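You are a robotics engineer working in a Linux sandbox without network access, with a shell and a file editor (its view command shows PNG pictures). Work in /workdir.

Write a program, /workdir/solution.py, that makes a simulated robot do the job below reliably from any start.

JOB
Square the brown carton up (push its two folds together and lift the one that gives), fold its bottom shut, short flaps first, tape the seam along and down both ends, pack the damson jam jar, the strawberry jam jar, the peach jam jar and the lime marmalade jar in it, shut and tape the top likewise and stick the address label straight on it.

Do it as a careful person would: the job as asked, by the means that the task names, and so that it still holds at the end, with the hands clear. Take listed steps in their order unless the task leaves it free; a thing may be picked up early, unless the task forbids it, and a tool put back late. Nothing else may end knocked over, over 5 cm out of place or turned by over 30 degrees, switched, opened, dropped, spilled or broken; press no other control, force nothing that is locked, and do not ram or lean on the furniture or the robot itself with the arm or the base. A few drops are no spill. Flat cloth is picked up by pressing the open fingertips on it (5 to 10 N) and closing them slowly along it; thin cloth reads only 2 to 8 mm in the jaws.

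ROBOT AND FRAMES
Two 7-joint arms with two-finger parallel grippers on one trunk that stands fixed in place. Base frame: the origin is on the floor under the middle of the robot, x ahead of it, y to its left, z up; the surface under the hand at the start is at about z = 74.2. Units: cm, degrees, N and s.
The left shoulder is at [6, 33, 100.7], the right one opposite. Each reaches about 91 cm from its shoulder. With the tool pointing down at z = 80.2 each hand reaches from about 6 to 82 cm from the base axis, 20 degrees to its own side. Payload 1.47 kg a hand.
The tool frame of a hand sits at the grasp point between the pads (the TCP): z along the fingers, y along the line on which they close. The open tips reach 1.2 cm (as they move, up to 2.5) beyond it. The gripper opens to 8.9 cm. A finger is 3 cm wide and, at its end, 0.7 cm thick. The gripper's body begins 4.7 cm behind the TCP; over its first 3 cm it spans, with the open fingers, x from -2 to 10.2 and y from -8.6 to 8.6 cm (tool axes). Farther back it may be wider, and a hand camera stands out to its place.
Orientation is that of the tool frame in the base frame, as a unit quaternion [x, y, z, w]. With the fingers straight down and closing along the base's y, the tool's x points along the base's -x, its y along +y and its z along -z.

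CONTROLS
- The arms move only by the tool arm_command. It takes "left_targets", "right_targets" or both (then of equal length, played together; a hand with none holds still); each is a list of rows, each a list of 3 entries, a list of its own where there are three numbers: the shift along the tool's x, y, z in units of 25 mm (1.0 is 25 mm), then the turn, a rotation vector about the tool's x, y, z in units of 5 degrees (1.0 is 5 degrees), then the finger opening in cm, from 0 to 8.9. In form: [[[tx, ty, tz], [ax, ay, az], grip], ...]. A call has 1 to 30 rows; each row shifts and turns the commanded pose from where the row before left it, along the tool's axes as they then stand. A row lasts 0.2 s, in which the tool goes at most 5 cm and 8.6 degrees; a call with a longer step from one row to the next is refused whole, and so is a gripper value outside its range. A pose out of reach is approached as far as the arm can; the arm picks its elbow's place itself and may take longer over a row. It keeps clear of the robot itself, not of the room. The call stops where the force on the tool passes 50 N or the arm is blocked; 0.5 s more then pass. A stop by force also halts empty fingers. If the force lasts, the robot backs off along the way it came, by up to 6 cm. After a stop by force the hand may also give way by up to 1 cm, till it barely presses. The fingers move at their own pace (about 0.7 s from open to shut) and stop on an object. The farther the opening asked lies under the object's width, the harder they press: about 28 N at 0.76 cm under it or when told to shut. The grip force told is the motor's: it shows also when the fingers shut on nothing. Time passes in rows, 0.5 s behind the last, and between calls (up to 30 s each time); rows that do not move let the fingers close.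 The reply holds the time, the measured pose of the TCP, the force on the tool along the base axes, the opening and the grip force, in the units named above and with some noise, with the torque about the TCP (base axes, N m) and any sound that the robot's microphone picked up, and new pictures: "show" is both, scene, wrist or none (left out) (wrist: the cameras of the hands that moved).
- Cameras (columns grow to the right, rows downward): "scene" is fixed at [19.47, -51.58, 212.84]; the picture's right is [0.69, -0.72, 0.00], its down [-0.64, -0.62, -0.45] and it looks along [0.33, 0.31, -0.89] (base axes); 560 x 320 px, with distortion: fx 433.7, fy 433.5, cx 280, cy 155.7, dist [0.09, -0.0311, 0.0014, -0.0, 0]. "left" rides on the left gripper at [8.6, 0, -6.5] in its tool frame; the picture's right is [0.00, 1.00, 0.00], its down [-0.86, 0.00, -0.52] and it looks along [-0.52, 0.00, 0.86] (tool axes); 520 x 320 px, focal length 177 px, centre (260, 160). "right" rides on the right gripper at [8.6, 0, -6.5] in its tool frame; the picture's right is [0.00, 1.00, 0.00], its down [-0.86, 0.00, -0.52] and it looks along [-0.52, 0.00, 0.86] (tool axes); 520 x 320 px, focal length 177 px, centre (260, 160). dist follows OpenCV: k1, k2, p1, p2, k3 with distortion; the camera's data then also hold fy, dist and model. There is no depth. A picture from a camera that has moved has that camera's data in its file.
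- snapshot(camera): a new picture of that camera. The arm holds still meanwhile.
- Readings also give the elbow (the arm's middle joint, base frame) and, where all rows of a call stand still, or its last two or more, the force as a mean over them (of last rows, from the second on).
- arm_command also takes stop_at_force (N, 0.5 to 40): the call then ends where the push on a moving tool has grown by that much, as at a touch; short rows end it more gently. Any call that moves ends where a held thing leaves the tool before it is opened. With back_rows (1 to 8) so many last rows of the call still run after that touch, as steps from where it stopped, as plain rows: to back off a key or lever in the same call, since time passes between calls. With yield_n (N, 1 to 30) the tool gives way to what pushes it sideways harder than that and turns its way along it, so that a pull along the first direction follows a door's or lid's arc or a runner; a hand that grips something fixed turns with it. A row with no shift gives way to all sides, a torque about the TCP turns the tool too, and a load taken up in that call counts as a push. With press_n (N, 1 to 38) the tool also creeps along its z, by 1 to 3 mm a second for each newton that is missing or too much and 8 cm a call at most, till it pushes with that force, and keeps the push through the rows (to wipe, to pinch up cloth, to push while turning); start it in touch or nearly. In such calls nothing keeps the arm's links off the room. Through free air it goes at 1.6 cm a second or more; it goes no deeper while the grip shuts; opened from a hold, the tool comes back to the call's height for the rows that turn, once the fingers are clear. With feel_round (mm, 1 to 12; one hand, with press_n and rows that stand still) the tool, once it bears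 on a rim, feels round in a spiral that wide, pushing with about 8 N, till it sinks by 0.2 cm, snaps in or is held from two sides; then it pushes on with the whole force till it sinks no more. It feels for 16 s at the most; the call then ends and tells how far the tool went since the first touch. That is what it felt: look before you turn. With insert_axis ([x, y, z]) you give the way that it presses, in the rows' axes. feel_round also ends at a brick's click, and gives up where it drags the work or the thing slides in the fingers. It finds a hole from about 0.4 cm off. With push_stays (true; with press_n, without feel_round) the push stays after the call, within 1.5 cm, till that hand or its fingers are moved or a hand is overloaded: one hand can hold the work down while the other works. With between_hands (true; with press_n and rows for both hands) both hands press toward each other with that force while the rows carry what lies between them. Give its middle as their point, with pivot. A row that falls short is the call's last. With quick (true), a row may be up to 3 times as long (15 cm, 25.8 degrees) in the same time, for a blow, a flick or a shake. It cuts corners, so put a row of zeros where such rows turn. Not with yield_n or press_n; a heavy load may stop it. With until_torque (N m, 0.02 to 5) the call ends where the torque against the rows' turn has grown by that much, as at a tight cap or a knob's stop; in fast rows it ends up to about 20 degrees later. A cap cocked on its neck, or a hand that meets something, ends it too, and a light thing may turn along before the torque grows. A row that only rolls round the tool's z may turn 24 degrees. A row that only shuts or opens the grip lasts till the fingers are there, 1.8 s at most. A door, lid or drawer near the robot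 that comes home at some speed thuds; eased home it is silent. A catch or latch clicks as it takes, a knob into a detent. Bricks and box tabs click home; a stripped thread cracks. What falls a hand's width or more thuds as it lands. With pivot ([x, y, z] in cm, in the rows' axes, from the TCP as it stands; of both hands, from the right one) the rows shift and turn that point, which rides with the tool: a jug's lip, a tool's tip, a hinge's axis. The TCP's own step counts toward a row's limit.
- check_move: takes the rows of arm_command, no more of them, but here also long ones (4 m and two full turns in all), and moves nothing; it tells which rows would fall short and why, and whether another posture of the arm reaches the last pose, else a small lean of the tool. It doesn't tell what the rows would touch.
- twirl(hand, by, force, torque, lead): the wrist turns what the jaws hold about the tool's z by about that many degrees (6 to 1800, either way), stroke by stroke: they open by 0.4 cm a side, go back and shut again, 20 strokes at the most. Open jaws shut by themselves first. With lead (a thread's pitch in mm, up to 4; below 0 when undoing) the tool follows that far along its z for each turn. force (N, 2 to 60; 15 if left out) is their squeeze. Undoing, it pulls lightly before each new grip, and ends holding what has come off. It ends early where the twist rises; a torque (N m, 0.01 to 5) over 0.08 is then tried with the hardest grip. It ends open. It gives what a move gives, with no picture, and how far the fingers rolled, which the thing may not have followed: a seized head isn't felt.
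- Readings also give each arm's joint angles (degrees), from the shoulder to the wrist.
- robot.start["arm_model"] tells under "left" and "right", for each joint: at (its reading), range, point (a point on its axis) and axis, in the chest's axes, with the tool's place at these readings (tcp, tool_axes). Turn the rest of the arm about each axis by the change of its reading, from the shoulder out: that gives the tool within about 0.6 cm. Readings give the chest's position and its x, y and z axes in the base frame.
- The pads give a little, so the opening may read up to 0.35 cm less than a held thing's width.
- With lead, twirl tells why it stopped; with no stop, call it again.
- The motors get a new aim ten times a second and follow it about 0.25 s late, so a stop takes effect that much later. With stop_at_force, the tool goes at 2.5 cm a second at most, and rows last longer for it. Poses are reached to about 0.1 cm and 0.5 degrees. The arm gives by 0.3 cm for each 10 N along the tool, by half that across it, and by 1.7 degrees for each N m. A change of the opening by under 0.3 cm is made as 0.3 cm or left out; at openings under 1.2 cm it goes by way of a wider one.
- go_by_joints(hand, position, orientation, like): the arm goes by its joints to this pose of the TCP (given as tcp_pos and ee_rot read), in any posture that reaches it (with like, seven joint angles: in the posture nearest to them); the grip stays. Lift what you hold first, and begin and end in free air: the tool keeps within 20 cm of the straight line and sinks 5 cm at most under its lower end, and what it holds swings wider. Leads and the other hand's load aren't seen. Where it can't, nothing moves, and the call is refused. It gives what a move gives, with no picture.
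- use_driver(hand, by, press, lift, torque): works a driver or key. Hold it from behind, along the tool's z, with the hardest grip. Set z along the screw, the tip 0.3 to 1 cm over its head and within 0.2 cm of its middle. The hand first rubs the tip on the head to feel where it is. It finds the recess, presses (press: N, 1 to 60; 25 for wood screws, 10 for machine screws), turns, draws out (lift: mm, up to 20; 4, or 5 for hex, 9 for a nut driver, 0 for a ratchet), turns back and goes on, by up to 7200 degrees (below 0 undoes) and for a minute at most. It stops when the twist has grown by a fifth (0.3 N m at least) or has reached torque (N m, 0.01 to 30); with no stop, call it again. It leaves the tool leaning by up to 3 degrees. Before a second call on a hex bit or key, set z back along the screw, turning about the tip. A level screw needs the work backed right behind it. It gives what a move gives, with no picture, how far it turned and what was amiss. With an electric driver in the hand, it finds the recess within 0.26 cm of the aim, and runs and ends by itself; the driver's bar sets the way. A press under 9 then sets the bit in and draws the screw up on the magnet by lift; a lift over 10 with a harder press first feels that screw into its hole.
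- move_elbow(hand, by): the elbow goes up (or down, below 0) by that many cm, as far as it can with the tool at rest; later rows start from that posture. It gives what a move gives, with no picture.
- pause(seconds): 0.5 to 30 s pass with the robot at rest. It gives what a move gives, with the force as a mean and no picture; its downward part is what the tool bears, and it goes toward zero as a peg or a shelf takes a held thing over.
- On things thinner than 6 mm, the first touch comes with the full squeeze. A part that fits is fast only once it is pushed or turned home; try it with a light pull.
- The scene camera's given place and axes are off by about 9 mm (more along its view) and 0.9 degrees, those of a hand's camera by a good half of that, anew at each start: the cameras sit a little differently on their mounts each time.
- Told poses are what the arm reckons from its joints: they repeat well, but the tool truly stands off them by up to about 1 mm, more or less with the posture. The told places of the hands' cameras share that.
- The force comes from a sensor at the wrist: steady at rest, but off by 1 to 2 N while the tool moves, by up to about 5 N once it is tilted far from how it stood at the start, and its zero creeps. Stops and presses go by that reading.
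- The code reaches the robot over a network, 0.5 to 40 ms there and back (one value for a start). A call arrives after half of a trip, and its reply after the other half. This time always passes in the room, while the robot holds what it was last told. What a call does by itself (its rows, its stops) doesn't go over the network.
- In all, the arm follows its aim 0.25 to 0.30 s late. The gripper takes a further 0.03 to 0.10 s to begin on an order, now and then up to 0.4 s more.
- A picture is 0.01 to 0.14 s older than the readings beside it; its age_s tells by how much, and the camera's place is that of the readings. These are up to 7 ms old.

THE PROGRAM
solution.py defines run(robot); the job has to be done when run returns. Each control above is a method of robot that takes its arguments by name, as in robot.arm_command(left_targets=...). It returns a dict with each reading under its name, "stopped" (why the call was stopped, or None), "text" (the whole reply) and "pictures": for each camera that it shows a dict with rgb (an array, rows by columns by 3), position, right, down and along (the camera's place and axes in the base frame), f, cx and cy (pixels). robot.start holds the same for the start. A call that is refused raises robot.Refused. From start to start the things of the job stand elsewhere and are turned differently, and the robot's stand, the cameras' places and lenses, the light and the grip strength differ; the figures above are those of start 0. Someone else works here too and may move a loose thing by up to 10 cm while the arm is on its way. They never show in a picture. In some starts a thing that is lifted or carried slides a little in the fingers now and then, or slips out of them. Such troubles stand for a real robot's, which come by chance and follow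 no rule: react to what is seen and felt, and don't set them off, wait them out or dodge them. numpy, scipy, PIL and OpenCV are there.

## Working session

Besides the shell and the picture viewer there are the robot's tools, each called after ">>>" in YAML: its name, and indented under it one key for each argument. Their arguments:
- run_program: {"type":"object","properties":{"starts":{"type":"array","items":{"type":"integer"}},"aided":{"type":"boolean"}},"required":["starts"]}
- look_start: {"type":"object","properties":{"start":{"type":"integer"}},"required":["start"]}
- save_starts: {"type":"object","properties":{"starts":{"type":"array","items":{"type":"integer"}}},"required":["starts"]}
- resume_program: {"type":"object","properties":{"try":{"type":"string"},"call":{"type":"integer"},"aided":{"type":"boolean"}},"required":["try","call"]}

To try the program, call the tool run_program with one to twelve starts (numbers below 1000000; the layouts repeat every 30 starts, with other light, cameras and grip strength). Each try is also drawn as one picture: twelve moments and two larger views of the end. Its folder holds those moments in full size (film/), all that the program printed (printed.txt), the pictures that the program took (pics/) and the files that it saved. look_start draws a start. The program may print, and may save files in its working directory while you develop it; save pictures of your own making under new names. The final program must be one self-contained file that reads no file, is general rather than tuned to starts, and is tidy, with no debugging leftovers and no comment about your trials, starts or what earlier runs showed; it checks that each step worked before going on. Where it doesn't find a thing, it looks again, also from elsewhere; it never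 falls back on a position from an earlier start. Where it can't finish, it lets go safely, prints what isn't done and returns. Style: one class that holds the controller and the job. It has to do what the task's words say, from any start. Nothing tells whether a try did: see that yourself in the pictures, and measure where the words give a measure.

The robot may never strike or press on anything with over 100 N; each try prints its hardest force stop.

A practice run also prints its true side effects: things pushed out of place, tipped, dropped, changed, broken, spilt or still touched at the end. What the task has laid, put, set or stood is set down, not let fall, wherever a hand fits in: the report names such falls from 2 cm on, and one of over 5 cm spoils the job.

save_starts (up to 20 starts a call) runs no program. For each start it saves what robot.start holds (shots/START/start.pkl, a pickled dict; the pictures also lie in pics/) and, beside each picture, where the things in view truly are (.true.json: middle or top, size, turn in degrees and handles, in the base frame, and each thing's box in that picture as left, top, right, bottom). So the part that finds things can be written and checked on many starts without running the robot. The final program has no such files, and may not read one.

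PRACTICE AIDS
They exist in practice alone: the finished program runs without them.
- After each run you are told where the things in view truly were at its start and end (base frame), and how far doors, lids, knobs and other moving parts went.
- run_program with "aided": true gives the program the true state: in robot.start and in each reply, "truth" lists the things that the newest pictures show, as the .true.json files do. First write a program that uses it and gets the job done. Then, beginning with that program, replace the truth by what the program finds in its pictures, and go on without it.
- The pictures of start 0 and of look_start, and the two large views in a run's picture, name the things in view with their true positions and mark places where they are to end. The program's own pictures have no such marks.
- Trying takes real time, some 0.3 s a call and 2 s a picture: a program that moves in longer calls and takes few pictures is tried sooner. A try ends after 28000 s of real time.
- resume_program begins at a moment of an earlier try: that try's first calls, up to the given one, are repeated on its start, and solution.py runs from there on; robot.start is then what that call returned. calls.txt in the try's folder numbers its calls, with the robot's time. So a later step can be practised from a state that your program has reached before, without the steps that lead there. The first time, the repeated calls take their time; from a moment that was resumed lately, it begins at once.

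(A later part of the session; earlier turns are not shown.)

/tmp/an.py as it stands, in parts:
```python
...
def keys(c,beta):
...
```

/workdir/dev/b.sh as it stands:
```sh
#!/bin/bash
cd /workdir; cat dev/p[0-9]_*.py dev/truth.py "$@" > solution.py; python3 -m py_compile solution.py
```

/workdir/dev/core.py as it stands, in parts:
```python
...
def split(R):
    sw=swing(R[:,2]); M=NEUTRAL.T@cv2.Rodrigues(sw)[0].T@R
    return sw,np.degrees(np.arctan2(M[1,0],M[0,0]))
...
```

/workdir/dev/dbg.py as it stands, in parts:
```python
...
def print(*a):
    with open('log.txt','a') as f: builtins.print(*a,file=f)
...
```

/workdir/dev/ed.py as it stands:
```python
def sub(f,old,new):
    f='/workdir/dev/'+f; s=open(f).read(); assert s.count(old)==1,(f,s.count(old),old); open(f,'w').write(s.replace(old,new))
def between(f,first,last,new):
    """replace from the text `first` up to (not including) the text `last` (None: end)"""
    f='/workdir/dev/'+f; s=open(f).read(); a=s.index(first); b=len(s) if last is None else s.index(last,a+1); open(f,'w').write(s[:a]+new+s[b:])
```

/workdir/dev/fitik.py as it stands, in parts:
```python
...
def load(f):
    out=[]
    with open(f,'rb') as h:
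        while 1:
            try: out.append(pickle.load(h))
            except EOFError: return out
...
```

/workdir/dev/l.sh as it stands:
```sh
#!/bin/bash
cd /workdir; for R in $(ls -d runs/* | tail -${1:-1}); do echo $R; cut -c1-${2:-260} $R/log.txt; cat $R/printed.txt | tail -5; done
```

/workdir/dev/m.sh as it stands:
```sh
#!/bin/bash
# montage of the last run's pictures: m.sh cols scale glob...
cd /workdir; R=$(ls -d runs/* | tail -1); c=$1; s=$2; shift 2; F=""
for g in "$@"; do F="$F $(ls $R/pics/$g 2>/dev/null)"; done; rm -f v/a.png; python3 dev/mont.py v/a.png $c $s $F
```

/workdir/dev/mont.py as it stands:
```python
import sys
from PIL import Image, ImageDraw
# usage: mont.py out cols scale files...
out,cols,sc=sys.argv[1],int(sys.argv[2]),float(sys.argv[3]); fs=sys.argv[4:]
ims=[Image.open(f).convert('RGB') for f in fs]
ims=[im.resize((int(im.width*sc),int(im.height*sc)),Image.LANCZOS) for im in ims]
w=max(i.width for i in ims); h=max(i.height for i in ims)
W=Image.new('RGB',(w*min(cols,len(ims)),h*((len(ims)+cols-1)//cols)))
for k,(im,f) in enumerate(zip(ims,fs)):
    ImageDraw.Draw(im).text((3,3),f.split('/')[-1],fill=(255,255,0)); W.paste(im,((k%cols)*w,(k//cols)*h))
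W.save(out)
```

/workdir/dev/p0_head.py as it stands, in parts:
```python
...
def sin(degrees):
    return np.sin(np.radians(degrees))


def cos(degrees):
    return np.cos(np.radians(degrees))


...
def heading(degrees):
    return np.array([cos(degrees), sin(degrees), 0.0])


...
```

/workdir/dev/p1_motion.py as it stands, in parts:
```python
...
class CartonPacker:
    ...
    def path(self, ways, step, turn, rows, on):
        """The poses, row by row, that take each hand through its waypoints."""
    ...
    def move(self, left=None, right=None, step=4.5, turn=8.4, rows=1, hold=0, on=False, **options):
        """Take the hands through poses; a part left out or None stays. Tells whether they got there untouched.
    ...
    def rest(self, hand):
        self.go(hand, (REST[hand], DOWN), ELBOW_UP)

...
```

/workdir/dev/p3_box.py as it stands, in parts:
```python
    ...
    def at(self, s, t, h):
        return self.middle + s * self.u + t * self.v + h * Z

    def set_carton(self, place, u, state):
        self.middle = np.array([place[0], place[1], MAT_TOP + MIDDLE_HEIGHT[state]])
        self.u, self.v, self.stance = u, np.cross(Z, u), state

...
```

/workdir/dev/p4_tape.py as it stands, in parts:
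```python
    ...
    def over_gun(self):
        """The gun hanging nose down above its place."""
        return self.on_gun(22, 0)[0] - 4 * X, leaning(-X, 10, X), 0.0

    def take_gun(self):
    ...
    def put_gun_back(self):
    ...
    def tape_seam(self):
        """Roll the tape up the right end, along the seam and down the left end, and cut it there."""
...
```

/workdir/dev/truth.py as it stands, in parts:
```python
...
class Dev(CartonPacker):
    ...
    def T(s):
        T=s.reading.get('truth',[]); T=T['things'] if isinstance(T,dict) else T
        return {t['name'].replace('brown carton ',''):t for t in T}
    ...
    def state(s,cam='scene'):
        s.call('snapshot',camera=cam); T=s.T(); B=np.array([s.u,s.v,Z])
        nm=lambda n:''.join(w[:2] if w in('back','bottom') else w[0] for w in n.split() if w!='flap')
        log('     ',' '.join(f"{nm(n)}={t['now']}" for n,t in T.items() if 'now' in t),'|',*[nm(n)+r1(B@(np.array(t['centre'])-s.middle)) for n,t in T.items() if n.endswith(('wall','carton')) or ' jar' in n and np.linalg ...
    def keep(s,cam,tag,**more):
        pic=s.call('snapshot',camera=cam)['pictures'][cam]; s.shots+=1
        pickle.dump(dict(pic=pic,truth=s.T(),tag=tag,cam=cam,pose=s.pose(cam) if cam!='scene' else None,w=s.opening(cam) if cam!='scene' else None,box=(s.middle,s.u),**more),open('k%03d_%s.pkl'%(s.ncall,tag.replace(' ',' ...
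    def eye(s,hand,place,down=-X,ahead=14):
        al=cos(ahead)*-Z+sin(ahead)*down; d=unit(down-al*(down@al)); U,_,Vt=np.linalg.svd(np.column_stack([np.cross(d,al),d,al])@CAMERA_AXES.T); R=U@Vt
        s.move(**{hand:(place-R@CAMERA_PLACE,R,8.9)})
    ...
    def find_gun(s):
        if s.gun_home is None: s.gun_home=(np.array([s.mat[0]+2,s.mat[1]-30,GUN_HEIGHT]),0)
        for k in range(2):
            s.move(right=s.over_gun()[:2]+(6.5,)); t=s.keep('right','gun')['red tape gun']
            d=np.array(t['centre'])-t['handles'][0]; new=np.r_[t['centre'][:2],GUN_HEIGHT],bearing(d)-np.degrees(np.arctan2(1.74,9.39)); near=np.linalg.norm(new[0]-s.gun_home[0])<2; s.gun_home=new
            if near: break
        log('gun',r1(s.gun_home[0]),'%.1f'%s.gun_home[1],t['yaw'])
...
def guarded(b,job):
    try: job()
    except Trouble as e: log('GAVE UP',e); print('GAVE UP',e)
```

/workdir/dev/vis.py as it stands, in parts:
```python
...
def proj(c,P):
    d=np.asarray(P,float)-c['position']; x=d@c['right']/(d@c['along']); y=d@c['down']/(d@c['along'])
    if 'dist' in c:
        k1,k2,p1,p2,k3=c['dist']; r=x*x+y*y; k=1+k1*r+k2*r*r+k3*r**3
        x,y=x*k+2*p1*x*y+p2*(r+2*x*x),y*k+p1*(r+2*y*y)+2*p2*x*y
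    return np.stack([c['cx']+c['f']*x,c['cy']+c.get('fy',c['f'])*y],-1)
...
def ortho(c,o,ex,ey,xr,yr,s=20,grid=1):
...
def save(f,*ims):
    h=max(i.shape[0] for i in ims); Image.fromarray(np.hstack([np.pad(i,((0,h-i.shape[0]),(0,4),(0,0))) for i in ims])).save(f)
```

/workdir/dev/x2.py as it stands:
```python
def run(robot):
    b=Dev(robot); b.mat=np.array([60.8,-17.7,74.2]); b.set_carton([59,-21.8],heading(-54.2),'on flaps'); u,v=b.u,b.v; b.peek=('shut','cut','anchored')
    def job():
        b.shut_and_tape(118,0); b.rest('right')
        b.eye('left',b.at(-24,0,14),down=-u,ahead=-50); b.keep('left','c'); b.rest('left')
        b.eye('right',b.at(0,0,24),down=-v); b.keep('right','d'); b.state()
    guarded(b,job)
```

>>> run_program:
  starts: [0]
  aided: true

```text
start 0: the program crashed; ended at 169 s after 87 calls; force stops 0; side effects: jam carton back bottom is still touched; jam carton front bottom is still touched; picture: runs/046_start0/film.png
truly, at the start (base frame, cm): brown carton middle [60.0, -11.0, 74.4], turned -90.0 degrees; damson jam jar middle [53.1, 16.0, 77.1], turned -117.0 degrees; brown carton inside top [56.0, -11.0, 81.5], turned -90.0 degrees; strawberry jam jar middle [47.0, 5.7, 77.2], turned 133.0 degrees; peach jam jar middle [49.5, 25.4, 77.1], turned 138.0 degrees; lime marmalade jar middle [63.3, 19.9, 77.1], turned 174.0 degrees; address label middle [71.0, 13.0, 81.5], turned -90.0 degrees; brown carton left bottom flap middle [52.3, -8.0, 75.0], turned to 0.0 degrees (shut 90.0, open 0.0); brown carton front bottom flap middle [51.9, -11.0, 74.4], turned to 0.0 degrees (shut 90.0, open 0.0); brown carton back bottom flap middle [51.9, -25.0, 75.3], turned to 0.0 degrees (shut 90.0, open 0.0); brown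 carton left wall middle [60.0, -8.0, 75.0], turned to 2.0 degrees (shut 90.0, open 0.0); brown carton back wall middle [60.0, -25.0, 75.3], turned to 178.0 degrees (shut 90.0, open 0.0); brown carton left top flap middle [67.7, -8.0, 75.0], turned to 0.0 degrees (shut 90.0, open 0.0); brown carton front top flap middle [68.1, -11.0, 74.4], turned to 0.0 degrees (shut 90.0, open 0.0); brown carton back top flap middle [68.1, -25.0, 75.3], turned to 0.0 degrees (shut 90.0, open 0.0)
truly, at the end (base frame, cm): brown carton middle [55.3, -26.3, 85.8], turned -38.0 degrees; damson jam jar middle [53.1, 16.0, 77.1], turned -117.0 degrees; brown carton inside top [59.8, -20.6, 89.8], turned -38.0 degrees; strawberry jam jar middle [47.0, 5.7, 77.2], turned 133.0 degrees; peach jam jar middle [49.5, 25.4, 77.1], turned 138.0 degrees; lime marmalade jar middle [63.3, 19.9, 77.1], turned 174.0 degrees; address label middle [71.0, 13.0, 81.5], turned -90.0 degrees; brown carton left bottom flap middle [54.6, -16.6, 90.0], turned to 90.0 degrees (shut 90.0, open 0.0); brown carton front bottom flap middle [57.5, -23.5, 90.4], turned to 90.3 degrees (shut 90.0, open 0.0); brown carton back bottom flap middle [62.2, -17.9, 90.4], turned to 90.3 degrees (shut 90.0, open 0.0); brown carton left wall middle [51.9, -14.4, 85.8], turned to 88.9 degrees (shut 90.0, open 0.0); brown carton back wall middle [64.4, -15.1, 85.8], turned to 91.1 degrees (shut 90.0, open 0.0); brown carton right bottom flap middle [65.1, -24.8, 90.0], turned to 90.0 degrees (shut 90.0, open 0.0); brown carton left top flap middle [51.9, -14.4, 78.1], turned to 0.0 degrees (shut 90.0, open 0.0); brown carton front top flap middle [55.3, -26.3, 77.7], turned to -0.0 degrees (shut 90.0, open 0.0); brown carton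 right wall middle [67.9, -27.0, 85.8], turned to 88.9 degrees (shut 90.0, open 0.0)
truly, parts that move: brown carton left bottom flap turns from 90 (shut) to 0 (open) degrees: 0 at the start, 0 to 103.2 on the way, 90 at the end; brown carton front bottom flap turns from 90 (shut) to 0 (open) degrees: 0 at the start, -0.2 to 90.3 on the way, 90.3 at the end; brown carton back bottom flap turns from 90 (shut) to 0 (open) degrees: 0 at the start, 0 to 90.3 on the way, 90.3 at the end; brown carton left wall turns from 90 (shut) to 0 (open) degrees: 2 at the start, 2 to 134.9 on the way, 88.9 at the end; brown carton back wall turns from 90 (shut) to 0 (open) degrees: 178 at the start, 45.1 to 178 on the way, 91.1 at the end; brown carton left top flap turns from 90 (shut) to 0 (open) degrees: 0 at the start, 0 to 0 on the way, 0 at the end; brown carton front top flap turns from 90 (shut) to 0 (open) degrees: 0 at the start, -1 to 0.6 on the way, -0 at the end; brown carton back top flap turns from 90 (shut) to 0 (open) degrees: 0 at the start, -0.1 to 0.9 on the way, 0.8 at the end
Traceback (most recent call last):
  File "solution.py", line 725, in run
    guarded(b,job)
    ~~~~~~~^^^^^^^
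  File "solution.py", line 718, in guarded
    try: job()
         ~~~^^
  File "solution.py", line 724, in job
    b.shut_and_tape(118,0); b.rest('left'); b.find_carton('on flaps')
    ~~~~~~~~~~~~~~~^^^^^^^
  File "solution.py", line 633, in shut_and_tape
    self.take_gun()
    ~~~~~~~~~~~~~^^
  File "solution.py", line 524, in take_gun
    self.find_gun()
    ~~~~~~~~~~~~~^^
  File "solution.py", line 708, in find_gun
    s.move(right=s.over_gun()[:2]+(6.5,)); t=s.keep('right','gun')['red tape gun']
                                             ~~~~~~~~~~~~~~~~~~~~~^^^^^^^^^^^^^^^^
KeyError: 'red tape gun'
```

```bash
cd /workdir; dev/l.sh 1 190 | tail -n +6
```

```text
17 floor L[-18.9,0.0,-0.5] F[-0.1,-0.0,0.1] w0.0 [18,42,15,93,-4,41,32] R[18.9,0.1,-0.5] F[0.2,-0.2,0.1] w0.0 [-7,26,1,117,-5,36,0]
19 flat L[-17.9,0.3,-0.4] F[-11.4,-0.8,3.3] w0.0 [20,44,14,89,-5,43,34] R[17.9,0.0,0.5] F[12.0,-0.2,0.0] w0.0 [-5,25,1,117,-6,37,1] span 35.77
21 lifted L[-17.8,0.6,-0.4] F[-23.6,-1.9,6.9] w0.0 [21,44,13,88,-5,45,34] R[17.6,0.1,3.5] F[19.8,-0.1,1.7] w0.0 [-5,21,0,116,-6,41,2] span 35.63
      lw=2.1 lt=0.0 lbo=0.0 baw=177.9 ft=0.0 fbo=0.1 bat=0.0 babo=0.0 | bc[-7.5,0.4,0.8] lw[-10.6,0.4,1.0] baw[6.3,0.0,3.3] -92.0
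23 lifted L[-17.5,0.8,-0.4] F[-29.3,-2.4,7.1] w0.0 [22,45,13,86,-5,45,35] R[17.3,0.1,3.8] F[26.9,-1.1,7.2] w0.0 [-4,21,0,116,-6,41,3] span 35.13
      lw=20.0 lt=0.0 lbo=0.0 baw=160.1 ft=0.0 fbo=0.1 bat=0.0 babo=0.0 | bc[-7.2,0.4,-0.3] lw[-10.7,0.5,2.3] baw[5.9,0.1,4.8] -92.0
25 eased L[-17.5,0.4,-0.4] F[-8.2,0.6,3.0] w0.0 [20,44,14,89,-5,43,34] R[17.6,0.1,3.6] F[8.5,-0.1,1.4] w0.0 [-5,21,1,116,-5,41,1]
26 arc L[-10.4,0.3,-0.4] F[-5.0,0.5,2.5] w0.0 [-2,55,41,97,12,20,6] R[11.8,0.5,12.8] F[2.4,-0.4,6.6] w0.0 [-7,13,6,111,3,54,-2]
      lw=90.1 lt=0.0 lbo=0.0 baw=89.9 bat=0.0 babo=0.0 ft=0.0 fbo=0.1 | bc[0.3,0.2,-0.2] lw[-9.7,0.2,7.2] baw[0.6,0.2,14.2] -91.0
29 over L[-23.9,0.2,23.5] F[0.2,-0.4,0.4] w0.0 [-30,23,54,102,25,52,4] R[2.2,0.2,9.7] F[0.0,-1.1,1.4] w0.0 [16,26,6,99,-29,68,37]
31 released L[-23.9,0.2,23.5] F[0.3,-0.3,0.5] w0.0 [-30,23,54,102,25,52,4] R[9.4,0.3,25.2] F[0.5,-0.3,-0.2] w0.0 [2,9,6,96,-10,76,11]
      baw=89.0 bat=0.0 babo=0.0 rw=91.0 rt=-0.0 rbo=-0.0 lw=91.0 lt=0.0 lbo=0.0 | bc[-0.9,-0.1,-0.3] baw[-1.2,-0.1,14.0] rw[9.1,-0.0,6.8] lw[-11.2,-0.1,6.8] -91.0
34 found lying [57.9,-19.6,81.6] -90.8 off [-0.4,-0.1,0.0] 0.2 back=89.0 left=91.0 right=91.0
37 clamped L[-10.4,0.9,1.2] F[-9.9,0.6,1.4] w0.0 [-25,95,74,123,-5,-46,-72] R[10.6,0.6,1.3] F[10.2,1.4,-0.3] w0.0 [13,31,-38,133,109,88,-139]
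38 turned L[-10.6,1.2,3.5] F[-10.6,-0.4,0.2] w0.0 [-13,40,39,92,35,56,6] R[10.4,1.3,3.8] F[11.7,0.4,0.7] w0.0 [16,37,-36,89,60,99,-23]
40 down L[-10.6,1.3,-0.6] F[-11.5,-0.4,5.1] w0.0 [-12,44,38,93,35,53,3] R[10.5,1.3,-0.6] F[10.8,-0.3,6.3] w0.0 [14,41,-33,90,62,97,-27]
      rw=87.9 lw=87.9 rbo=-0.0 lbo=0.0 rt=-0.0 lt=0.0 baw=92.1 babo=0.0 bat=0.3 | bc[-0.3,-7.4,0.0] rw[10.1,0.0,0.0] lw[-10.3,-0.3,0.0] baw[0.0,7.0,0.0] -89.0
47 found on flaps [56.6,-12.9,85.8] -88.0 off [-0.4,0.1,0.0] 2.0 left=87.2 right=87.2 back=92.8
49 pinched L[-37.4,-15.4,23.7] F[0.0,0.0,0.0] w0.0 [5,-23,7,114,3,88,11] R[0.0,-7.1,7.7] F[-0.0,-0.1,1.3] w0.4 [2,2,22,115,0,62,113]
54 found on flaps [60.2,-21.0,85.8] -40.4 off [0.2,0.0,0.0] 0.1 left=85.8 back=94.2 right=85.8
55 short ready L[-13.4,0.0,8.9] F[0.1,0.3,0.1] w0.0 [22,10,21,122,-33,9,33] R[13.4,0.6,8.9] F[0.2,-0.4,-0.1] w0.0 [-6,33,12,71,-2,71,44]
56 short over L[-5.7,-0.0,4.6] F[1.0,0.2,4.3] w0.0 [30,27,13,105,-41,8,38] R[5.5,0.6,3.6] F[-2.5,-1.4,5.8] w0.0 [-4,22,13,96,-1,56,49]
59 short released L[-14.4,6.0,17.1] F[0.2,0.1,-0.4] w0.0 [5,0,35,121,0,18,0] R[6.6,0.4,13.8] F[0.2,-0.7,-0.2] w0.0 [-4,21,12,82,0,72,48]
      rbo=63.8 babo=0.0 fbo=-0.2 rw=89.3 lbo=61.3 baw=90.7 lw=89.3 rt=-0.0 bat=0.9 | bc[-0.6,-7.2,0.0] rw[9.7,-0.0,0.0] baw[-0.4,7.2,0.0] lw[-10.7,0.0,0.0] -40.0
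62 shorts held L[-13.2,7.2,13.1] F[0.5,0.2,0.0] w4.0 [-5,12,51,134,22,-25,-26] R[0.1,-2.4,4.3] F[0.2,-0.7,3.5] w7.6 [7,15,3,106,-1,58,142]
64 pinched L[-7.0,7.1,9.4] F[0.7,0.1,0.1] w0.4 [11,26,38,120,29,-27,-38] R[0.0,-2.4,4.2] F[0.3,-0.3,3.2] w7.6 [7,15,3,106,-1,58,142]
65 far flap L[-7.0,3.0,7.5] F[0.8,1.4,1.1] w0.4 [55,43,8,102,60,-57,-93] R[0.0,-2.4,4.2] F[-0.1,-0.8,2.6] w7.6 [7,15,3,106,-1,58,142]
      lbo=90.1 fbo=-0.2 babo=54.8 rbo=90.1 lw=88.8 baw=91.2 rw=88.8 ft=0.5 lt=0.0 | bc[-0.6,-7.4,0.0] lw[-10.7,-0.2,0.1] baw[-0.4,7.0,0.1] rw[9.7,-0.1,0.1] -40.0
68 near ready L[-7.0,3.0,7.6] F[0.1,0.7,1.8] w0.4 [55,43,8,102,60,-57,-94] R[-1.9,-10.7,9.3] F[0.5,-0.6,-0.1] w0.0 [3,-13,-4,135,26,44,111]
69 near flap L[-7.1,3.5,7.5] F[0.5,4.8,-0.1] w0.4 [55,43,8,101,61,-57,-94] R[-1.9,-2.5,6.7] F[-0.3,-4.2,5.1] w0.0 [6,-1,0,128,28,37,117]
70 near held L[-7.1,3.2,7.5] F[0.9,3.6,-0.2] w0.4 [56,43,8,101,61,-57,-94] R[4.6,-2.2,5.8] F[-0.0,-3.2,7.5] w0.0 [4,8,-2,118,30,39,111]
74 over L[-4.9,-0.0,10.8] F[0.6,0.9,0.1] w8.9 [31,38,33,77,117,-30,-125] R[4.6,-2.1,5.7] F[0.7,-1.3,6.0] w0.0 [4,8,-2,117,30,39,111]
75 hold L[-5.0,-0.2,6.3] F[1.1,-0.9,6.1] w3.6 [40,34,20,88,108,-21,-108] R[4.6,-2.1,5.6] F[0.9,-0.7,4.9] w0.0 [4,8,-2,118,30,39,111]
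81 shut L[-5.0,-0.3,5.9] F[0.8,0.9,16.9] w3.6 [49,32,8,91,108,-16,-102] R[4.5,-12.1,17.2] F[0.2,-0.1,-0.1] w0.0 [-1,-8,-7,117,23,59,111]
      lbo=90.0 fbo=90.3 babo=90.3 lw=89.0 baw=91.0 rbo=90.0 lt=0.0 ft=-0.1 rw=89.0 | bc[-0.3,-7.2,0.0] lw[-10.6,-0.3,0.0] baw[-0.6,7.2,0.0] rw[9.8,0.5,0.0] -38.0
84 found on flaps [59.9,-20.7,85.8] -38.2 off [-0.2,0.3,0.0] 2.2 left=88.9 back=91.1 right=88.9
    ~~~~~~~~~~~~~^^
  File "solution.py", line 708, in find_gun
    s.move(right=s.over_gun()[:2]+(6.5,)); t=s.keep('right','gun')['red tape gun']
                                             ~~~~~~~~~~~~~~~~~~~~~^^^^^^^^^^^^^^^^
KeyError: 'red tape gun'
```

```bash
cd /workdir && python3 - <<'EOF'
exec(open('dev/ed.py').read())
sub('truth.py',"s.move(right=s.over_gun()[:2]+(6.5,)); t=s.keep('right','gun')['red tape gun']","s.eye('right',s.gun_home[0]+[0,0,30]); t=s.keep('right','gun')['red tape gun']")
sub('truth.py',"near=np.linalg.norm(new[0]-s.gun_home[0])<2","near=np.linalg.norm(new[0]-s.gun_home[0])<5")
open('dev/x2.py','w').write('''def run(robot):
    b=Dev(robot); b.mat=np.array([60.8,-17.7,74.2]); b.set_carton([59.9,-20.7],heading(-38.2),'on flaps'); u,v=b.u,b.v; b.peek=('cut',)
    b.aim['left']=(b.aim['left'][0]-0.7*Z,b.aim['left'][1],3.6)
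    def job():
        b.take_gun(); b.tape_seam(); b.put_gun_back(); b.rest('right')
        b.eye('left',b.at(-24,0,14),down=-u,ahead=-50); b.keep('left','c'); b.rest('left')
        b.eye('right',b.at(0,0,24),down=-v); b.keep('right','d'); b.state()
    guarded(b,job)
''')
EOF
dev/b.sh dev/x2.py
```

```text
(no output)
```

>>> resume_program:
  try: "046_start0"
  call: 84
  aided: true

```text
start 0: the program crashed; ended at 168 s after 3 calls; force stops 0; side effects: jam carton back bottom is still touched; jam carton front bottom is still touched; picture: runs/047_start0/film.png
truly, at the start (base frame, cm): brown carton middle [60.0, -11.0, 74.4], turned -90.0 degrees; damson jam jar middle [53.1, 16.0, 77.1], turned -117.0 degrees; brown carton inside top [56.0, -11.0, 81.5], turned -90.0 degrees; strawberry jam jar middle [47.0, 5.7, 77.2], turned 133.0 degrees; peach jam jar middle [49.5, 25.4, 77.1], turned 138.0 degrees; lime marmalade jar middle [63.3, 19.9, 77.1], turned 174.0 degrees; address label middle [71.0, 13.0, 81.5], turned -90.0 degrees; brown carton left bottom flap middle [52.3, -8.0, 75.0], turned to 0.0 degrees (shut 90.0, open 0.0); brown carton front bottom flap middle [51.9, -11.0, 74.4], turned to 0.0 degrees (shut 90.0, open 0.0); brown carton back bottom flap middle [51.9, -25.0, 75.3], turned to 0.0 degrees (shut 90.0, open 0.0); brown carton left wall middle [60.0, -8.0, 75.0], turned to 2.0 degrees (shut 90.0, open 0.0); brown carton back wall middle [60.0, -25.0, 75.3], turned to 178.0 degrees (shut 90.0, open 0.0); brown carton left top flap middle [67.7, -8.0, 75.0], turned to 0.0 degrees (shut 90.0, open 0.0); brown carton front top flap middle [68.1, -11.0, 74.4], turned to 0.0 degrees (shut 90.0, open 0.0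); brown carton back top flap middle [68.1, -25.0, 75.3], turned to 0.0 degrees (shut 90.0, open 0.0)
truly, at the end (base frame, cm): brown carton middle [55.3, -26.3, 85.8], turned -38.0 degrees; damson jam jar middle [53.1, 16.0, 77.1], turned -117.0 degrees; brown carton inside top [59.7, -20.6, 89.8], turned -38.0 degrees; strawberry jam jar middle [47.0, 5.7, 77.2], turned 133.0 degrees; peach jam jar middle [49.5, 25.4, 77.1], turned 138.0 degrees; lime marmalade jar middle [63.3, 19.9, 77.1], turned 174.0 degrees; address label middle [71.0, 13.0, 81.5], turned -90.0 degrees; brown carton left bottom flap middle [54.6, -16.7, 90.0], turned to 90.0 degrees (shut 90.0, open 0.0); brown carton front bottom flap middle [57.5, -23.5, 90.4], turned to 90.3 degrees (shut 90.0, open 0.0); brown carton back bottom flap middle [62.2, -17.9, 90.4], turned to 90.3 degrees (shut 90.0, open 0.0); brown carton left wall middle [51.9, -14.4, 85.8], turned to 88.9 degrees (shut 90.0, open 0.0); brown carton back wall middle [64.4, -15.1, 85.8], turned to 91.1 degrees (shut 90.0, open 0.0); brown carton right bottom flap middle [65.1, -24.8, 90.0], turned to 90.0 degrees (shut 90.0, open 0.0); brown carton left top flap middle [51.9, -14.4, 78.1], turned to 0.0 degrees (shut 90.0, open 0.0); brown carton front top flap middle [55.3, -26.3, 77.7], turned to 0.1 degrees (shut 90.0, open 0.0); brown carton right wall middle [67.8, -27.0, 85.8], turned to 88.9 degrees (shut 90.0, open 0.0)
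truly, parts that move: brown carton left bottom flap turns from 90 (shut) to 0 (open) degrees: 0 at the start, 0 to 103.2 on the way, 90 at the end; brown carton front bottom flap turns from 90 (shut) to 0 (open) degrees: 0 at the start, -0.2 to 90.3 on the way, 90.3 at the end; brown carton back bottom flap turns from 90 (shut) to 0 (open) degrees: 0 at the start, 0 to 90.3 on the way, 90.3 at the end; brown carton left wall turns from 90 (shut) to 0 (open) degrees: 2 at the start, 2 to 134.9 on the way, 88.9 at the end; brown carton back wall turns from 90 (shut) to 0 (open) degrees: 178 at the start, 45.1 to 178 on the way, 91.1 at the end; brown carton left top flap turns from 90 (shut) to 0 (open) degrees: 0 at the start, 0 to 0 on the way, 0 at the end; brown carton front top flap turns from 90 (shut) to 0 (open) degrees: 0 at the start, -1 to 0.6 on the way, 0.1 at the end; brown carton back top flap turns from 90 (shut) to 0 (open) degrees: 0 at the start, -0.1 to 1.7 on the way, 0.7 at the end
Traceback (most recent call last):
  File "solution.py", line 727, in run
    guarded(b,job)
    ~~~~~~~^^^^^^^
  File "solution.py", line 718, in guarded
    try: job()
         ~~~^^
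  File "solution.py", line 724, in job
    b.take_gun(); b.tape_seam(); b.put_gun_back(); b.rest('right')
    ~~~~~~~~~~^^
  File "solution.py", line 524, in take_gun
    self.find_gun()
    ~~~~~~~~~~~~~^^
  File "solution.py", line 708, in find_gun
    s.eye('right',s.gun_home[0]+[0,0,30]); t=s.keep('right','gun')['red tape gun']
                                             ~~~~~~~~~~~~~~~~~~~~~^^^^^^^^^^^^^^^^
KeyError: 'red tape gun'
```

```bash
cd /workdir; dev/l.sh 1 190
```

```text
runs/047_start0
    ~~~~~~~~~~~~~^^
  File "solution.py", line 708, in find_gun
    s.eye('right',s.gun_home[0]+[0,0,30]); t=s.keep('right','gun')['red tape gun']
                                             ~~~~~~~~~~~~~~~~~~~~~^^^^^^^^^^^^^^^^
KeyError: 'red tape gun'cut: runs/047_start0/log.txt: No such file or directory
```

```bash
cd /workdir && ls runs/047_start0/pics; python3 - <<'EOF'
import pickle,glob
for f in glob.glob('runs/047_start0/k*.pkl'):
    d=pickle.load(open(f,'rb')); print(f,{n:(t.get('centre'),t.get('yaw')) for n,t in d['truth'].items()})
EOF
dev/m.sh 1 2 '*right.png'
```

```text
105_right.json
105_right.png
108_right.json
108_right.png
runs/047_start0/k003_gun.pkl {'brown carton': ([55.3, -26.3, 85.8], -38.0), 'damson jam jar': ([53.1, 16.0, 77.1], -117.0), 'inside': (None, -38.0), 'strawberry jam jar': ([47.0, 5.7, 77.2], 133.0), 'peach jam jar': ([49.5, 25.4, 77.1], 138.0), 'lime marmalade jar': ([63.3, 19.9, 77.1], 174.0), 'address label': ([71.0, 13.0, 81.5], -90.0), 'left bottom flap': ([54.6, -16.7, 90.0], None), 'front bottom flap': ([57.5, -23.5, 90.4], None), 'back bottom flap': ([62.2, -17.9, 90.4], None), 'left wall': ([51.9, -14.4, 85.8], None), 'back wall': ([64.4, -15.1, 85.8], None), 'right bottom flap': ([65.1, -24.8, 90.0], None), 'left top flap':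 ([51.9, -14.4, 78.1], None), 'front top flap': ([55.3, -26.3, 77.7], None), 'right wall': ([67.8, -27.0, 85.8], None)}
```

View /workdir/v/a.png

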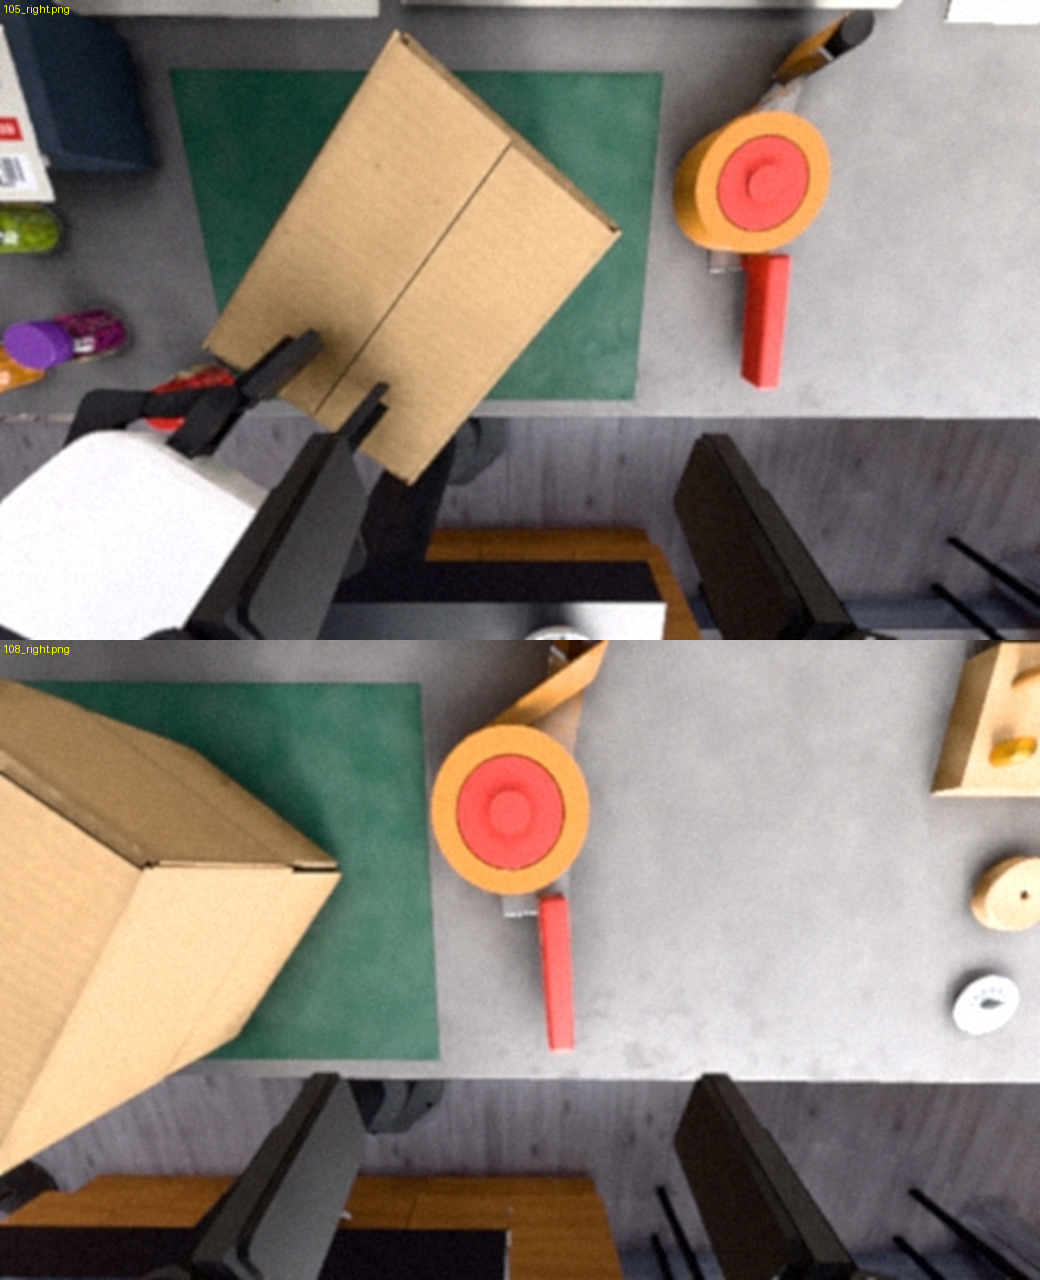

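```bash
cd /workdir && cat dev/vis.py && python3 - <<'EOF'
import pickle,numpy as np
from scipy.spatial.transform import Rotation
np.set_printoptions(precision=2,suppress=True,linewidth=200)
for k in range(0,30,2):
    s=pickle.load(open(f'shots/{k}/start.pkl','rb')); o=[]
    for h in ('left','right'):
        P=s['pictures'][h]; R=Rotation.from_quat(s[h+'_ee_rot']).as_matrix()
        o+=[P['rgb'].shape[:2],'f%.0f'%P['f'],P['cx'],P['cy'],P.get('dist'),P.get('model'),R.T@(np.array(P['position'])-s[h+'_tcp_pos']),R.T@np.array(P['along'])]
    print(k,*o)
print(P.keys())
EOF
python3 dev/mont.py v/a.png 3 0.8 $(for k in 1 2 3 4 5 6 7 8 9 10 11 12; do echo shots/$k/pics/*_$([ $((k%2)) = 0 ] && echo left || echo right).png; done)
```

```text
import numpy as np, cv2, json
from PIL import Image
def load(f):
    c=json.load(open(f[:-4]+'.json')); c={k:(np.array(v) if isinstance(v,list) else v) for k,v in c.items()}; c['rgb']=np.array(Image.open(f).convert('RGB')); return c
def ray(c,u,v):
    d=c['right']*(u-c['cx'])/c['f']+c['down']*(v-c['cy'])/c['f']+c['along']; return d/np.linalg.norm(d)
def onz(c,u,v,z):
    d=ray(c,u,v); return c['position']+d*(z-c['position'][2])/d[2]
def proj(c,P):
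    d=np.asarray(P,float)-c['position']; x=d@c['right']/(d@c['along']); y=d@c['down']/(d@c['along'])
    if 'dist' in c:
        k1,k2,p1,p2,k3=c['dist']; r=x*x+y*y; k=1+k1*r+k2*r*r+k3*r**3
        x,y=x*k+2*p1*x*y+p2*(r+2*x*x),y*k+p1*(r+2*y*y)+2*p2*x*y
    return np.stack([c['cx']+c['f']*x,c['cy']+c.get('fy',c['f'])*y],-1)
def tri(obs):
    A=np.zeros((3,3));b=np.zeros(3)
    for c,u,v in obs:
        d=ray(c,u,v);M=np.eye(3)-np.outer(d,d);A+=M;b+=M@c['position']
    return np.linalg.solve(A,b)
def ortho(c,o,ex,ey,xr,yr,s=20,grid=1):
    xs=np.arange(xr[0],xr[1],1/s); ys=np.arange(yr[1],yr[0],-1/s)
    P=np.array(o)+xs[None,:,None]*np.array(ex)+ys[:,None,None]*np.array(ey)
    uv=(proj(c,P)-0.5).astype(np.float32); im=cv2.remap(c['rgb'],uv[...,0],uv[...,1],cv2.INTER_CUBIC)
    if grid:
        ov=im.copy()
        for x in np.arange(np.ceil(xr[0]/grid)*grid,xr[1],grid):
            u=int((x-xr[0])*s); cv2.line(ov,(u,0),(u,im.shape[0]),(0,255,255),1)
        for y in np.arange(np.ceil(yr[0]/grid)*grid,yr[1],grid):
            v=int((yr[1]-y)*s); cv2.line(ov,(0,v),(im.shape[1],v),(0,255,255),1)
        im=cv2.addWeighted(im,0.75,ov,0.25,0)
        for x in np.arange(np.ceil(xr[0]/grid)*grid,xr[1],grid*2): cv2.putText(im,'%g'%x,(int((x-xr[0])*s),12),0,0.4,(0,0,255),1)
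        for y in np.arange(np.ceil(yr[0]/grid)*grid,yr[1],grid*2): cv2.putText(im,'%g'%y,(0,int((yr[1]-y)*s)),0,0.4,(0,0,255),1)
    return im
def save(f,*ims):
    h=max(i.shape[0] for i in ims); Image.fromarray(np.hstack([np.pad(i,((0,h-i.shape[0]),(0,4),(0,0))) for i in ims])).save(f)
0 (320, 520) f177 260.0 160.0 None None [ 8.57 -0.   -6.42] [-0.52  0.    0.86] (320, 520) f177 260.0 160.0 None None [ 8.71  0.02 -6.59] [-0.52  0.    0.86]
2 (320, 520) f177 260.0 160.0 None None [ 8.61  0.03 -6.41] [-0.52 -0.    0.86] (320, 520) f177 260.0 160.0 None None [ 8.71 -0.08 -6.51] [-0.52  0.    0.86]
4 (320, 520) f177 260.0 160.0 None None [ 8.6  -0.02 -6.45] [-0.52  0.    0.86] (320, 520) f177 260.0 160.0 None None [ 8.7   0.01 -6.58] [-0.52 -0.    0.86]
6 (320, 520) f177 260.0 160.0 None None [ 8.67  0.04 -6.44] [-0.52 -0.    0.86] (320, 520) f177 260.0 160.0 None None [ 8.59 -0.02 -6.58] [-0.52  0.    0.86]
8 (320, 520) f177 260.0 160.0 None None [ 8.6   0.04 -6.45] [-0.52 -0.    0.86] (320, 520) f177 260.0 160.0 None None [ 8.67 -0.05 -6.54] [-0.52 -0.    0.86]
10 (320, 520) f177 260.0 160.0 None None [ 8.58  0.01 -6.47] [-0.52  0.    0.86] (320, 520) f177 260.0 160.0 None None [ 8.69 -0.06 -6.55] [-0.52  0.    0.86]
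12 (320, 520) f177 260.0 160.0 None None [ 8.64 -0.01 -6.46] [-0.52 -0.    0.86] (320, 520) f177 260.0 160.0 None None [ 8.58 -0.03 -6.55] [-0.52 -0.    0.86]
14 (320, 520) f177 260.0 160.0 None None [ 8.58  0.02 -6.44] [-0.52 -0.    0.86] (320, 520) f177 260.0 160.0 None None [ 8.73 -0.01 -6.59] [-0.52 -0.    0.86]
16 (320, 520) f177 260.0 160.0 None None [ 8.62 -0.03 -6.4 ] [-0.52  0.    0.86] (320, 520) f177 260.0 160.0 None None [ 8.66  0.11 -6.57] [-0.52  0.    0.86]
18 (320, 520) f177 260.0 160.0 None None [ 8.63  0.03 -6.41] [-0.52  0.    0.86] (320, 520) f177 260.0 160.0 None None [ 8.66 -0.04 -6.56] [-0.52 -0.    0.86]
20 (320, 520) f177 260.0 160.0 None None [ 8.63 -0.04 -6.42] [-0.52  0.    0.86] (320, 520) f177 260.0 160.0 None None [ 8.65  0.06 -6.58] [-0.52  0.    0.86]
22 (320, 520) f177 260.0 160.0 None None [ 8.58  0.02 -6.44] [-0.52 -0.    0.86] (320, 520) f177 260.0 160.0 None None [ 8.7  -0.03 -6.59] [-0.52 -0.    0.86]
24 (320, 520) f177 260.0 160.0 None None [ 8.61  0.01 -6.44] [-0.52 -0.    0.86] (320, 520) f177 260.0 160.0 None None [ 8.67  0.05 -6.57] [-0.52 -0.    0.86]
26 (320, 520) f177 260.0 160.0 None None [ 8.49  0.01 -6.15] [-0.52 -0.    0.86] (320, 520) f177 260.0 160.0 None None [ 8.55 -0.01 -6.54] [-0.52 -0.    0.86]
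28 (320, 520) f177 260.0 160.0 None None [ 8.65  0.04 -6.42] [-0.52 -0.    0.86] (320, 520) f177 260.0 160.0 None None [ 8.59 -0.11 -6.6 ] [-0.52  0.    0.86]
dict_keys(['position', 'right', 'down', 'along', 'f', 'cx', 'cy', 'age_s', 'rgb'])
```

View /workdir/v/a.png

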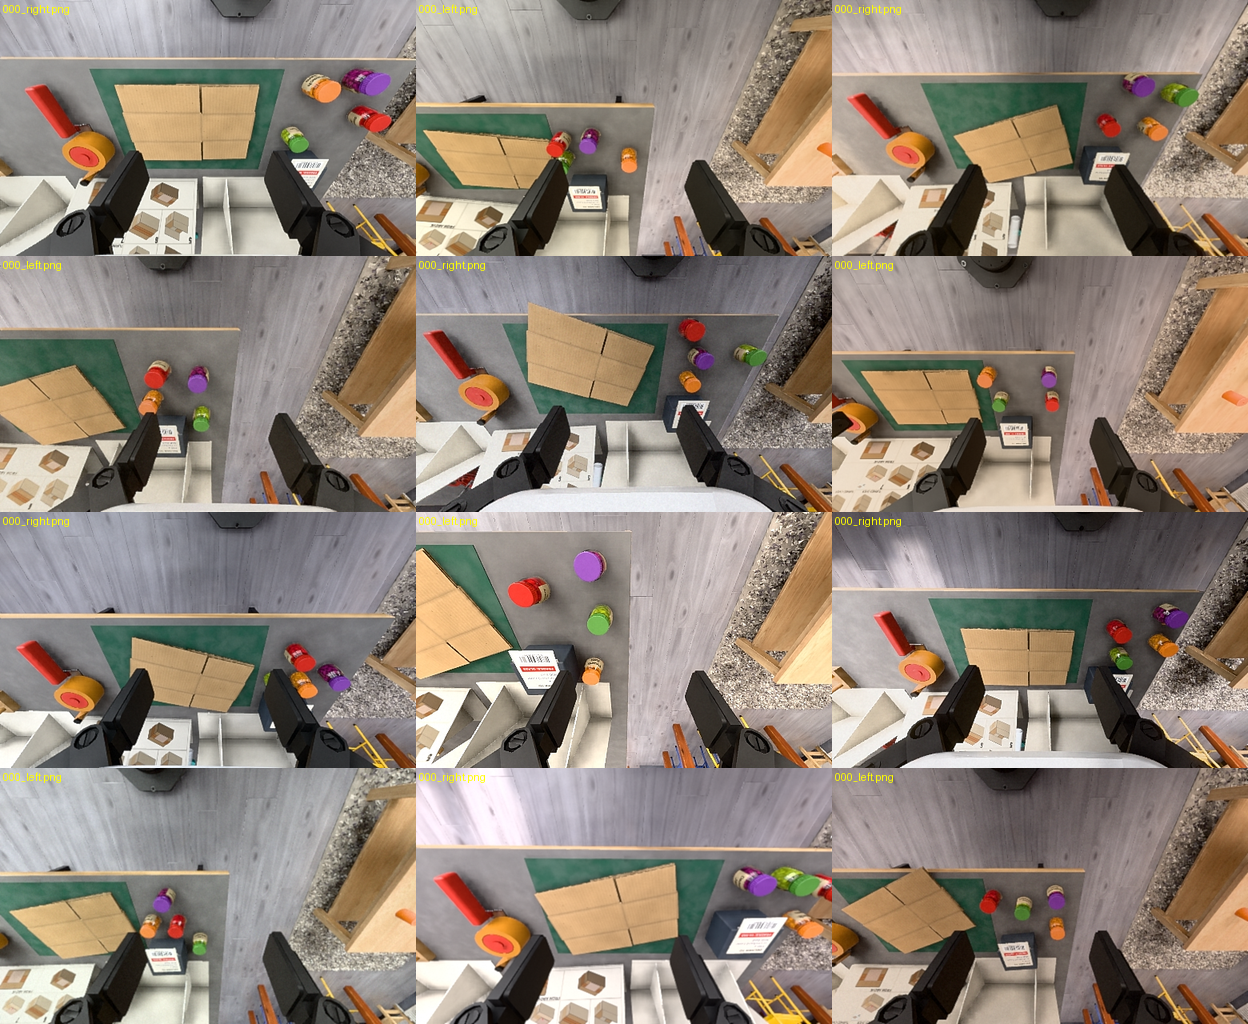

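```bash
cd /workdir && cat > dev/shots.py <<'EOF'
import pickle,json,glob,numpy as np
def shot(k):
    s=pickle.load(open(f'/workdir/shots/{k}/start.pkl','rb')); T={}
    for f in glob.glob(f'/workdir/shots/{k}/pics/*.true.json'): T.update({t['name']:t for t in json.load(open(f))['things']})
    return s,T
EOF
cat > /tmp/t.py <<'EOF'
import sys; sys.path.insert(0,'/workdir/dev'); from shots import *; from vis import *
np.set_printoptions(precision=2,suppress=True,linewidth=200)
D={}; allT={}
for k in range(30):
    s,T=shot(k); allT[k]=T
    for h in ('left','right'):
        P={a:(np.array(b) if isinstance(b,list) else b) for a,b in s['pictures'][h].items()}; im=cv2.medianBlur(P['rgb'],3); hsv=cv2.cvtColor(im.astype(np.float32)/255,cv2.COLOR_RGB2HSV)
        pts={n.split()[0]:np.array(t['centre'])+[0,0,3.1] for n,t in T.items() if ' jar' in n and 'goal' not in n}
        pts['card']=np.array(T['brown carton back wall']['centre']) if 'brown carton back wall' in T else None
        if 'address label' in T:
            l=np.array(T['address label']['centre']); pts['label']=l+[3.5,0,0]; m=l-[10,31,7.3]; pts['mat']=m+[-12,-20,0]; pts['table']=m+[-13,-26,0]; pts['roll']=m+[6,-24.8,5.5]; pts['core']=m+[6,-29,5.6]
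        for n,p in pts.items():
            if p is None: continue
            u,v=proj(P,p).astype(int)
            if 2<u<518 and 2<v<195: D.setdefault(n,[]).append(np.median(hsv[v-1:v+2,u-1:u+2].reshape(-1,3),0))
for n,a in D.items():
    a=np.array(a); a[:,0]=(a[:,0]+40)%360-40; print(n,len(a),*[np.percentile(a[:,i],[0,5,50,95,100]) for i in range(3)])
print(set(n for T in allT.values() for n in T))
print([ (k,T['address label']['yaw']) for k,T in allT.items() if 'address label' in T])
print(allT[0]['address label'],allT[0]['damson jam jar'])
EOF
python3 /tmp/t.py
```

```text
damson 49 [270.28 272.58 281.12 288.92 293.02] [0.49 0.53 0.59 0.68 0.73] [0.43 0.45 0.63 0.76 0.8 ]
strawberry 47 [0.86 2.1  5.06 6.97 7.06] [0.75 0.79 0.85 0.92 0.94] [0.51 0.62 0.82 0.93 1.  ]
peach 27 [21.85 22.05 25.66 30.11 30.57] [0.59 0.61 0.74 0.91 0.92] [0.57 0.75 0.9  1.   1.  ]
card 31 [31.15 31.37 32.54 36.75 38.4 ] [0.37 0.39 0.44 0.51 0.52] [0.68 0.69 0.81 1.   1.  ]
mat 44 [ 30.81  32.32 142.38 160.6  282.86] [0.07 0.22 0.38 0.48 0.49] [0.37 0.37 0.45 0.9  0.98]
lime 29 [ 93.57  94.6   99.59 106.57 109.85] [0.49 0.51 0.58 0.69 0.7 ] [0.42 0.47 0.57 0.73 0.75]
table 34 [  0.     6.5   31.36 256.8  312.86] [0.01 0.02 0.08 0.18 0.37] [0.45 0.5  0.59 0.83 1.  ]
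roll 5 [ 7.5  10.8  28.42 32.67 33.04] [0.06 0.08 0.18 0.85 0.87] [0.24 0.27 0.45 0.61 0.62]
core 5 [ 3.06  3.5  30.26 33.61 34.18] [0.68 0.68 0.71 0.9  0.93] [0.56 0.57 0.7  0.91 0.92]
{'brown carton', 'label feeder', 'brown carton front top flap', 'strawberry jam jar', 'brown carton left bottom flap', 'address label', 'brown carton front bottom flap', 'brown carton inside', 'brown carton back top flap', 'brown carton back wall', 'red tape gun', 'lime marmalade jar', 'damson jam jar', 'brown carton left wall', 'brown carton right bottom flap', 'brown carton left top flap', 'peach jam jar', 'brown carton back bottom flap'}
[(0, -90.0), (1, -90.0), (2, -90.0), (3, -92.0), (4, -90.0), (5, -90.0), (6, -90.0), (7, -90.0), (8, -89.0), (9, -90.0), (10, -87.0), (11, -87.0), (12, -83.0), (13, -88.0), (14, -90.0), (15, -82.0), (16, -85.0), (17, -90.0), (18, -86.0), (19, -90.0), (20, -89.0), (21, -92.0), (22, -90.0), (23, -90.0), (24, -90.0), (25, -90.0), (26, -90.0), (27, -90.0), (28, -87.0), (29, -82.0)]
{'name': 'address label', 'centre': [71.0, 13.0, 81.5], 'size': [9.2, 11.4, 0.0], 'yaw': -90.0, 'tilt': 0, 'foot_top_z': [81.4, 81.6], 'box': [204, 213, 242, 241]} {'name': 'damson jam jar', 'centre': [53.1, 16.0, 77.1], 'size': [5.0, 5.0, 6.2], 'yaw': -117.0, 'tilt': 0, 'foot_top_z': [74.0, 80.2], 'box': [220, 149, 243, 178]}
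```

```bash
cd /workdir
cat > /tmp/t.py <<'EOF'
import sys; sys.path.insert(0,'/workdir/dev'); from shots import *; from vis import *
ims=[]
for k in (8,12,15,29):
    s,T=shot(k); P={a:(np.array(b) if isinstance(b,list) else b) for a,b in s['pictures']['left'].items()}; l=T['address label']
    print(k,l['centre'],l['yaw'],[ (T[n]['centre'],T[n]['size'],T[n]['yaw']) for n in T if 'feeder' in n])
    ims.append(ortho(P,l['centre'],[0,-1,0],[1,0,0],(-9,9),(-9,13),14,2))
save('v/b.png',*ims)
for k in range(30):
    s,T=shot(k)
    if 'red tape gun' in T: print(k,T['red tape gun'],T['address label']['centre']); break
print([(k,shot(k)[1]['label feeder']['yaw'],shot(k)[1]['address label']['yaw'],np.round(np.subtract(shot(k)[1]['label feeder']['centre'],shot(k)[1]['address label']['centre']),1).tolist()) for k in range(30) if 'label feeder' in shot(k)[1]][:8])
d=pickle.load(open('runs/043_start0/k034_in_hand.pkl','rb')); e=pickle.load(open('runs/047_start0/k003_gun.pkl','rb')); P={a:(np.array(b) if isinstance(b,list) else b) for a,b in e['pic'].items()}
save('v/c.png',d['pic']['rgb'],ortho(P,[63.4,-48.3,79.6],[np.cos(.087),np.sin(.087),0],[-np.sin(.087),np.cos(.087),0],(-17,12),(-8,8),20,1))
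a,b=Image.open('v/b.png'),Image.open('v/c.png'); c=Image.new('RGB',(max(a.width,b.width),a.height+b.height)); c.paste(a,(0,0)); c.paste(b,(0,a.height)); c.save('v/a.png')
EOF
python3 /tmp/t.py
```

```text
8 [69.2, 2.4, 81.5] -89.0 [([71.8, 2.5, 77.7], [12.0, 11.8, 7.5], -89.0)]
12 [74.0, 12.6, 81.5] -83.0 []
15 [73.8, -1.8, 81.5] -82.0 []
29 [64.7, 4.3, 81.5] -82.0 []
22 {'name': 'red tape gun', 'centre': [73.0, -58.3, 76.9], 'size': [30.7, 12.5, 5.8], 'yaw': 11.0, 'tilt': 0, 'foot_top_z': [74.0, 79.8], 'handles': [[64.1, -61.8, 76.9]], 'box': [0, 215, 18, 261]} [81.0, 8.0, 81.5]
[(1, -90.0, -90.0, [2.6, 0.0, -3.8]), (3, -92.0, -92.0, [2.6, 0.0, -3.8]), (4, -90.0, -90.0, [2.6, 0.0, -3.8]), (5, -90.0, -90.0, [2.6, 0.0, -3.8]), (8, -89.0, -89.0, [2.6, 0.1, -3.8]), (11, -87.0, -87.0, [2.6, 0.1, -3.8]), (14, -90.0, -90.0, [2.6, 0.0, -3.8]), (16, -85.0, -85.0, [2.6, 0.2, -3.8])]
```

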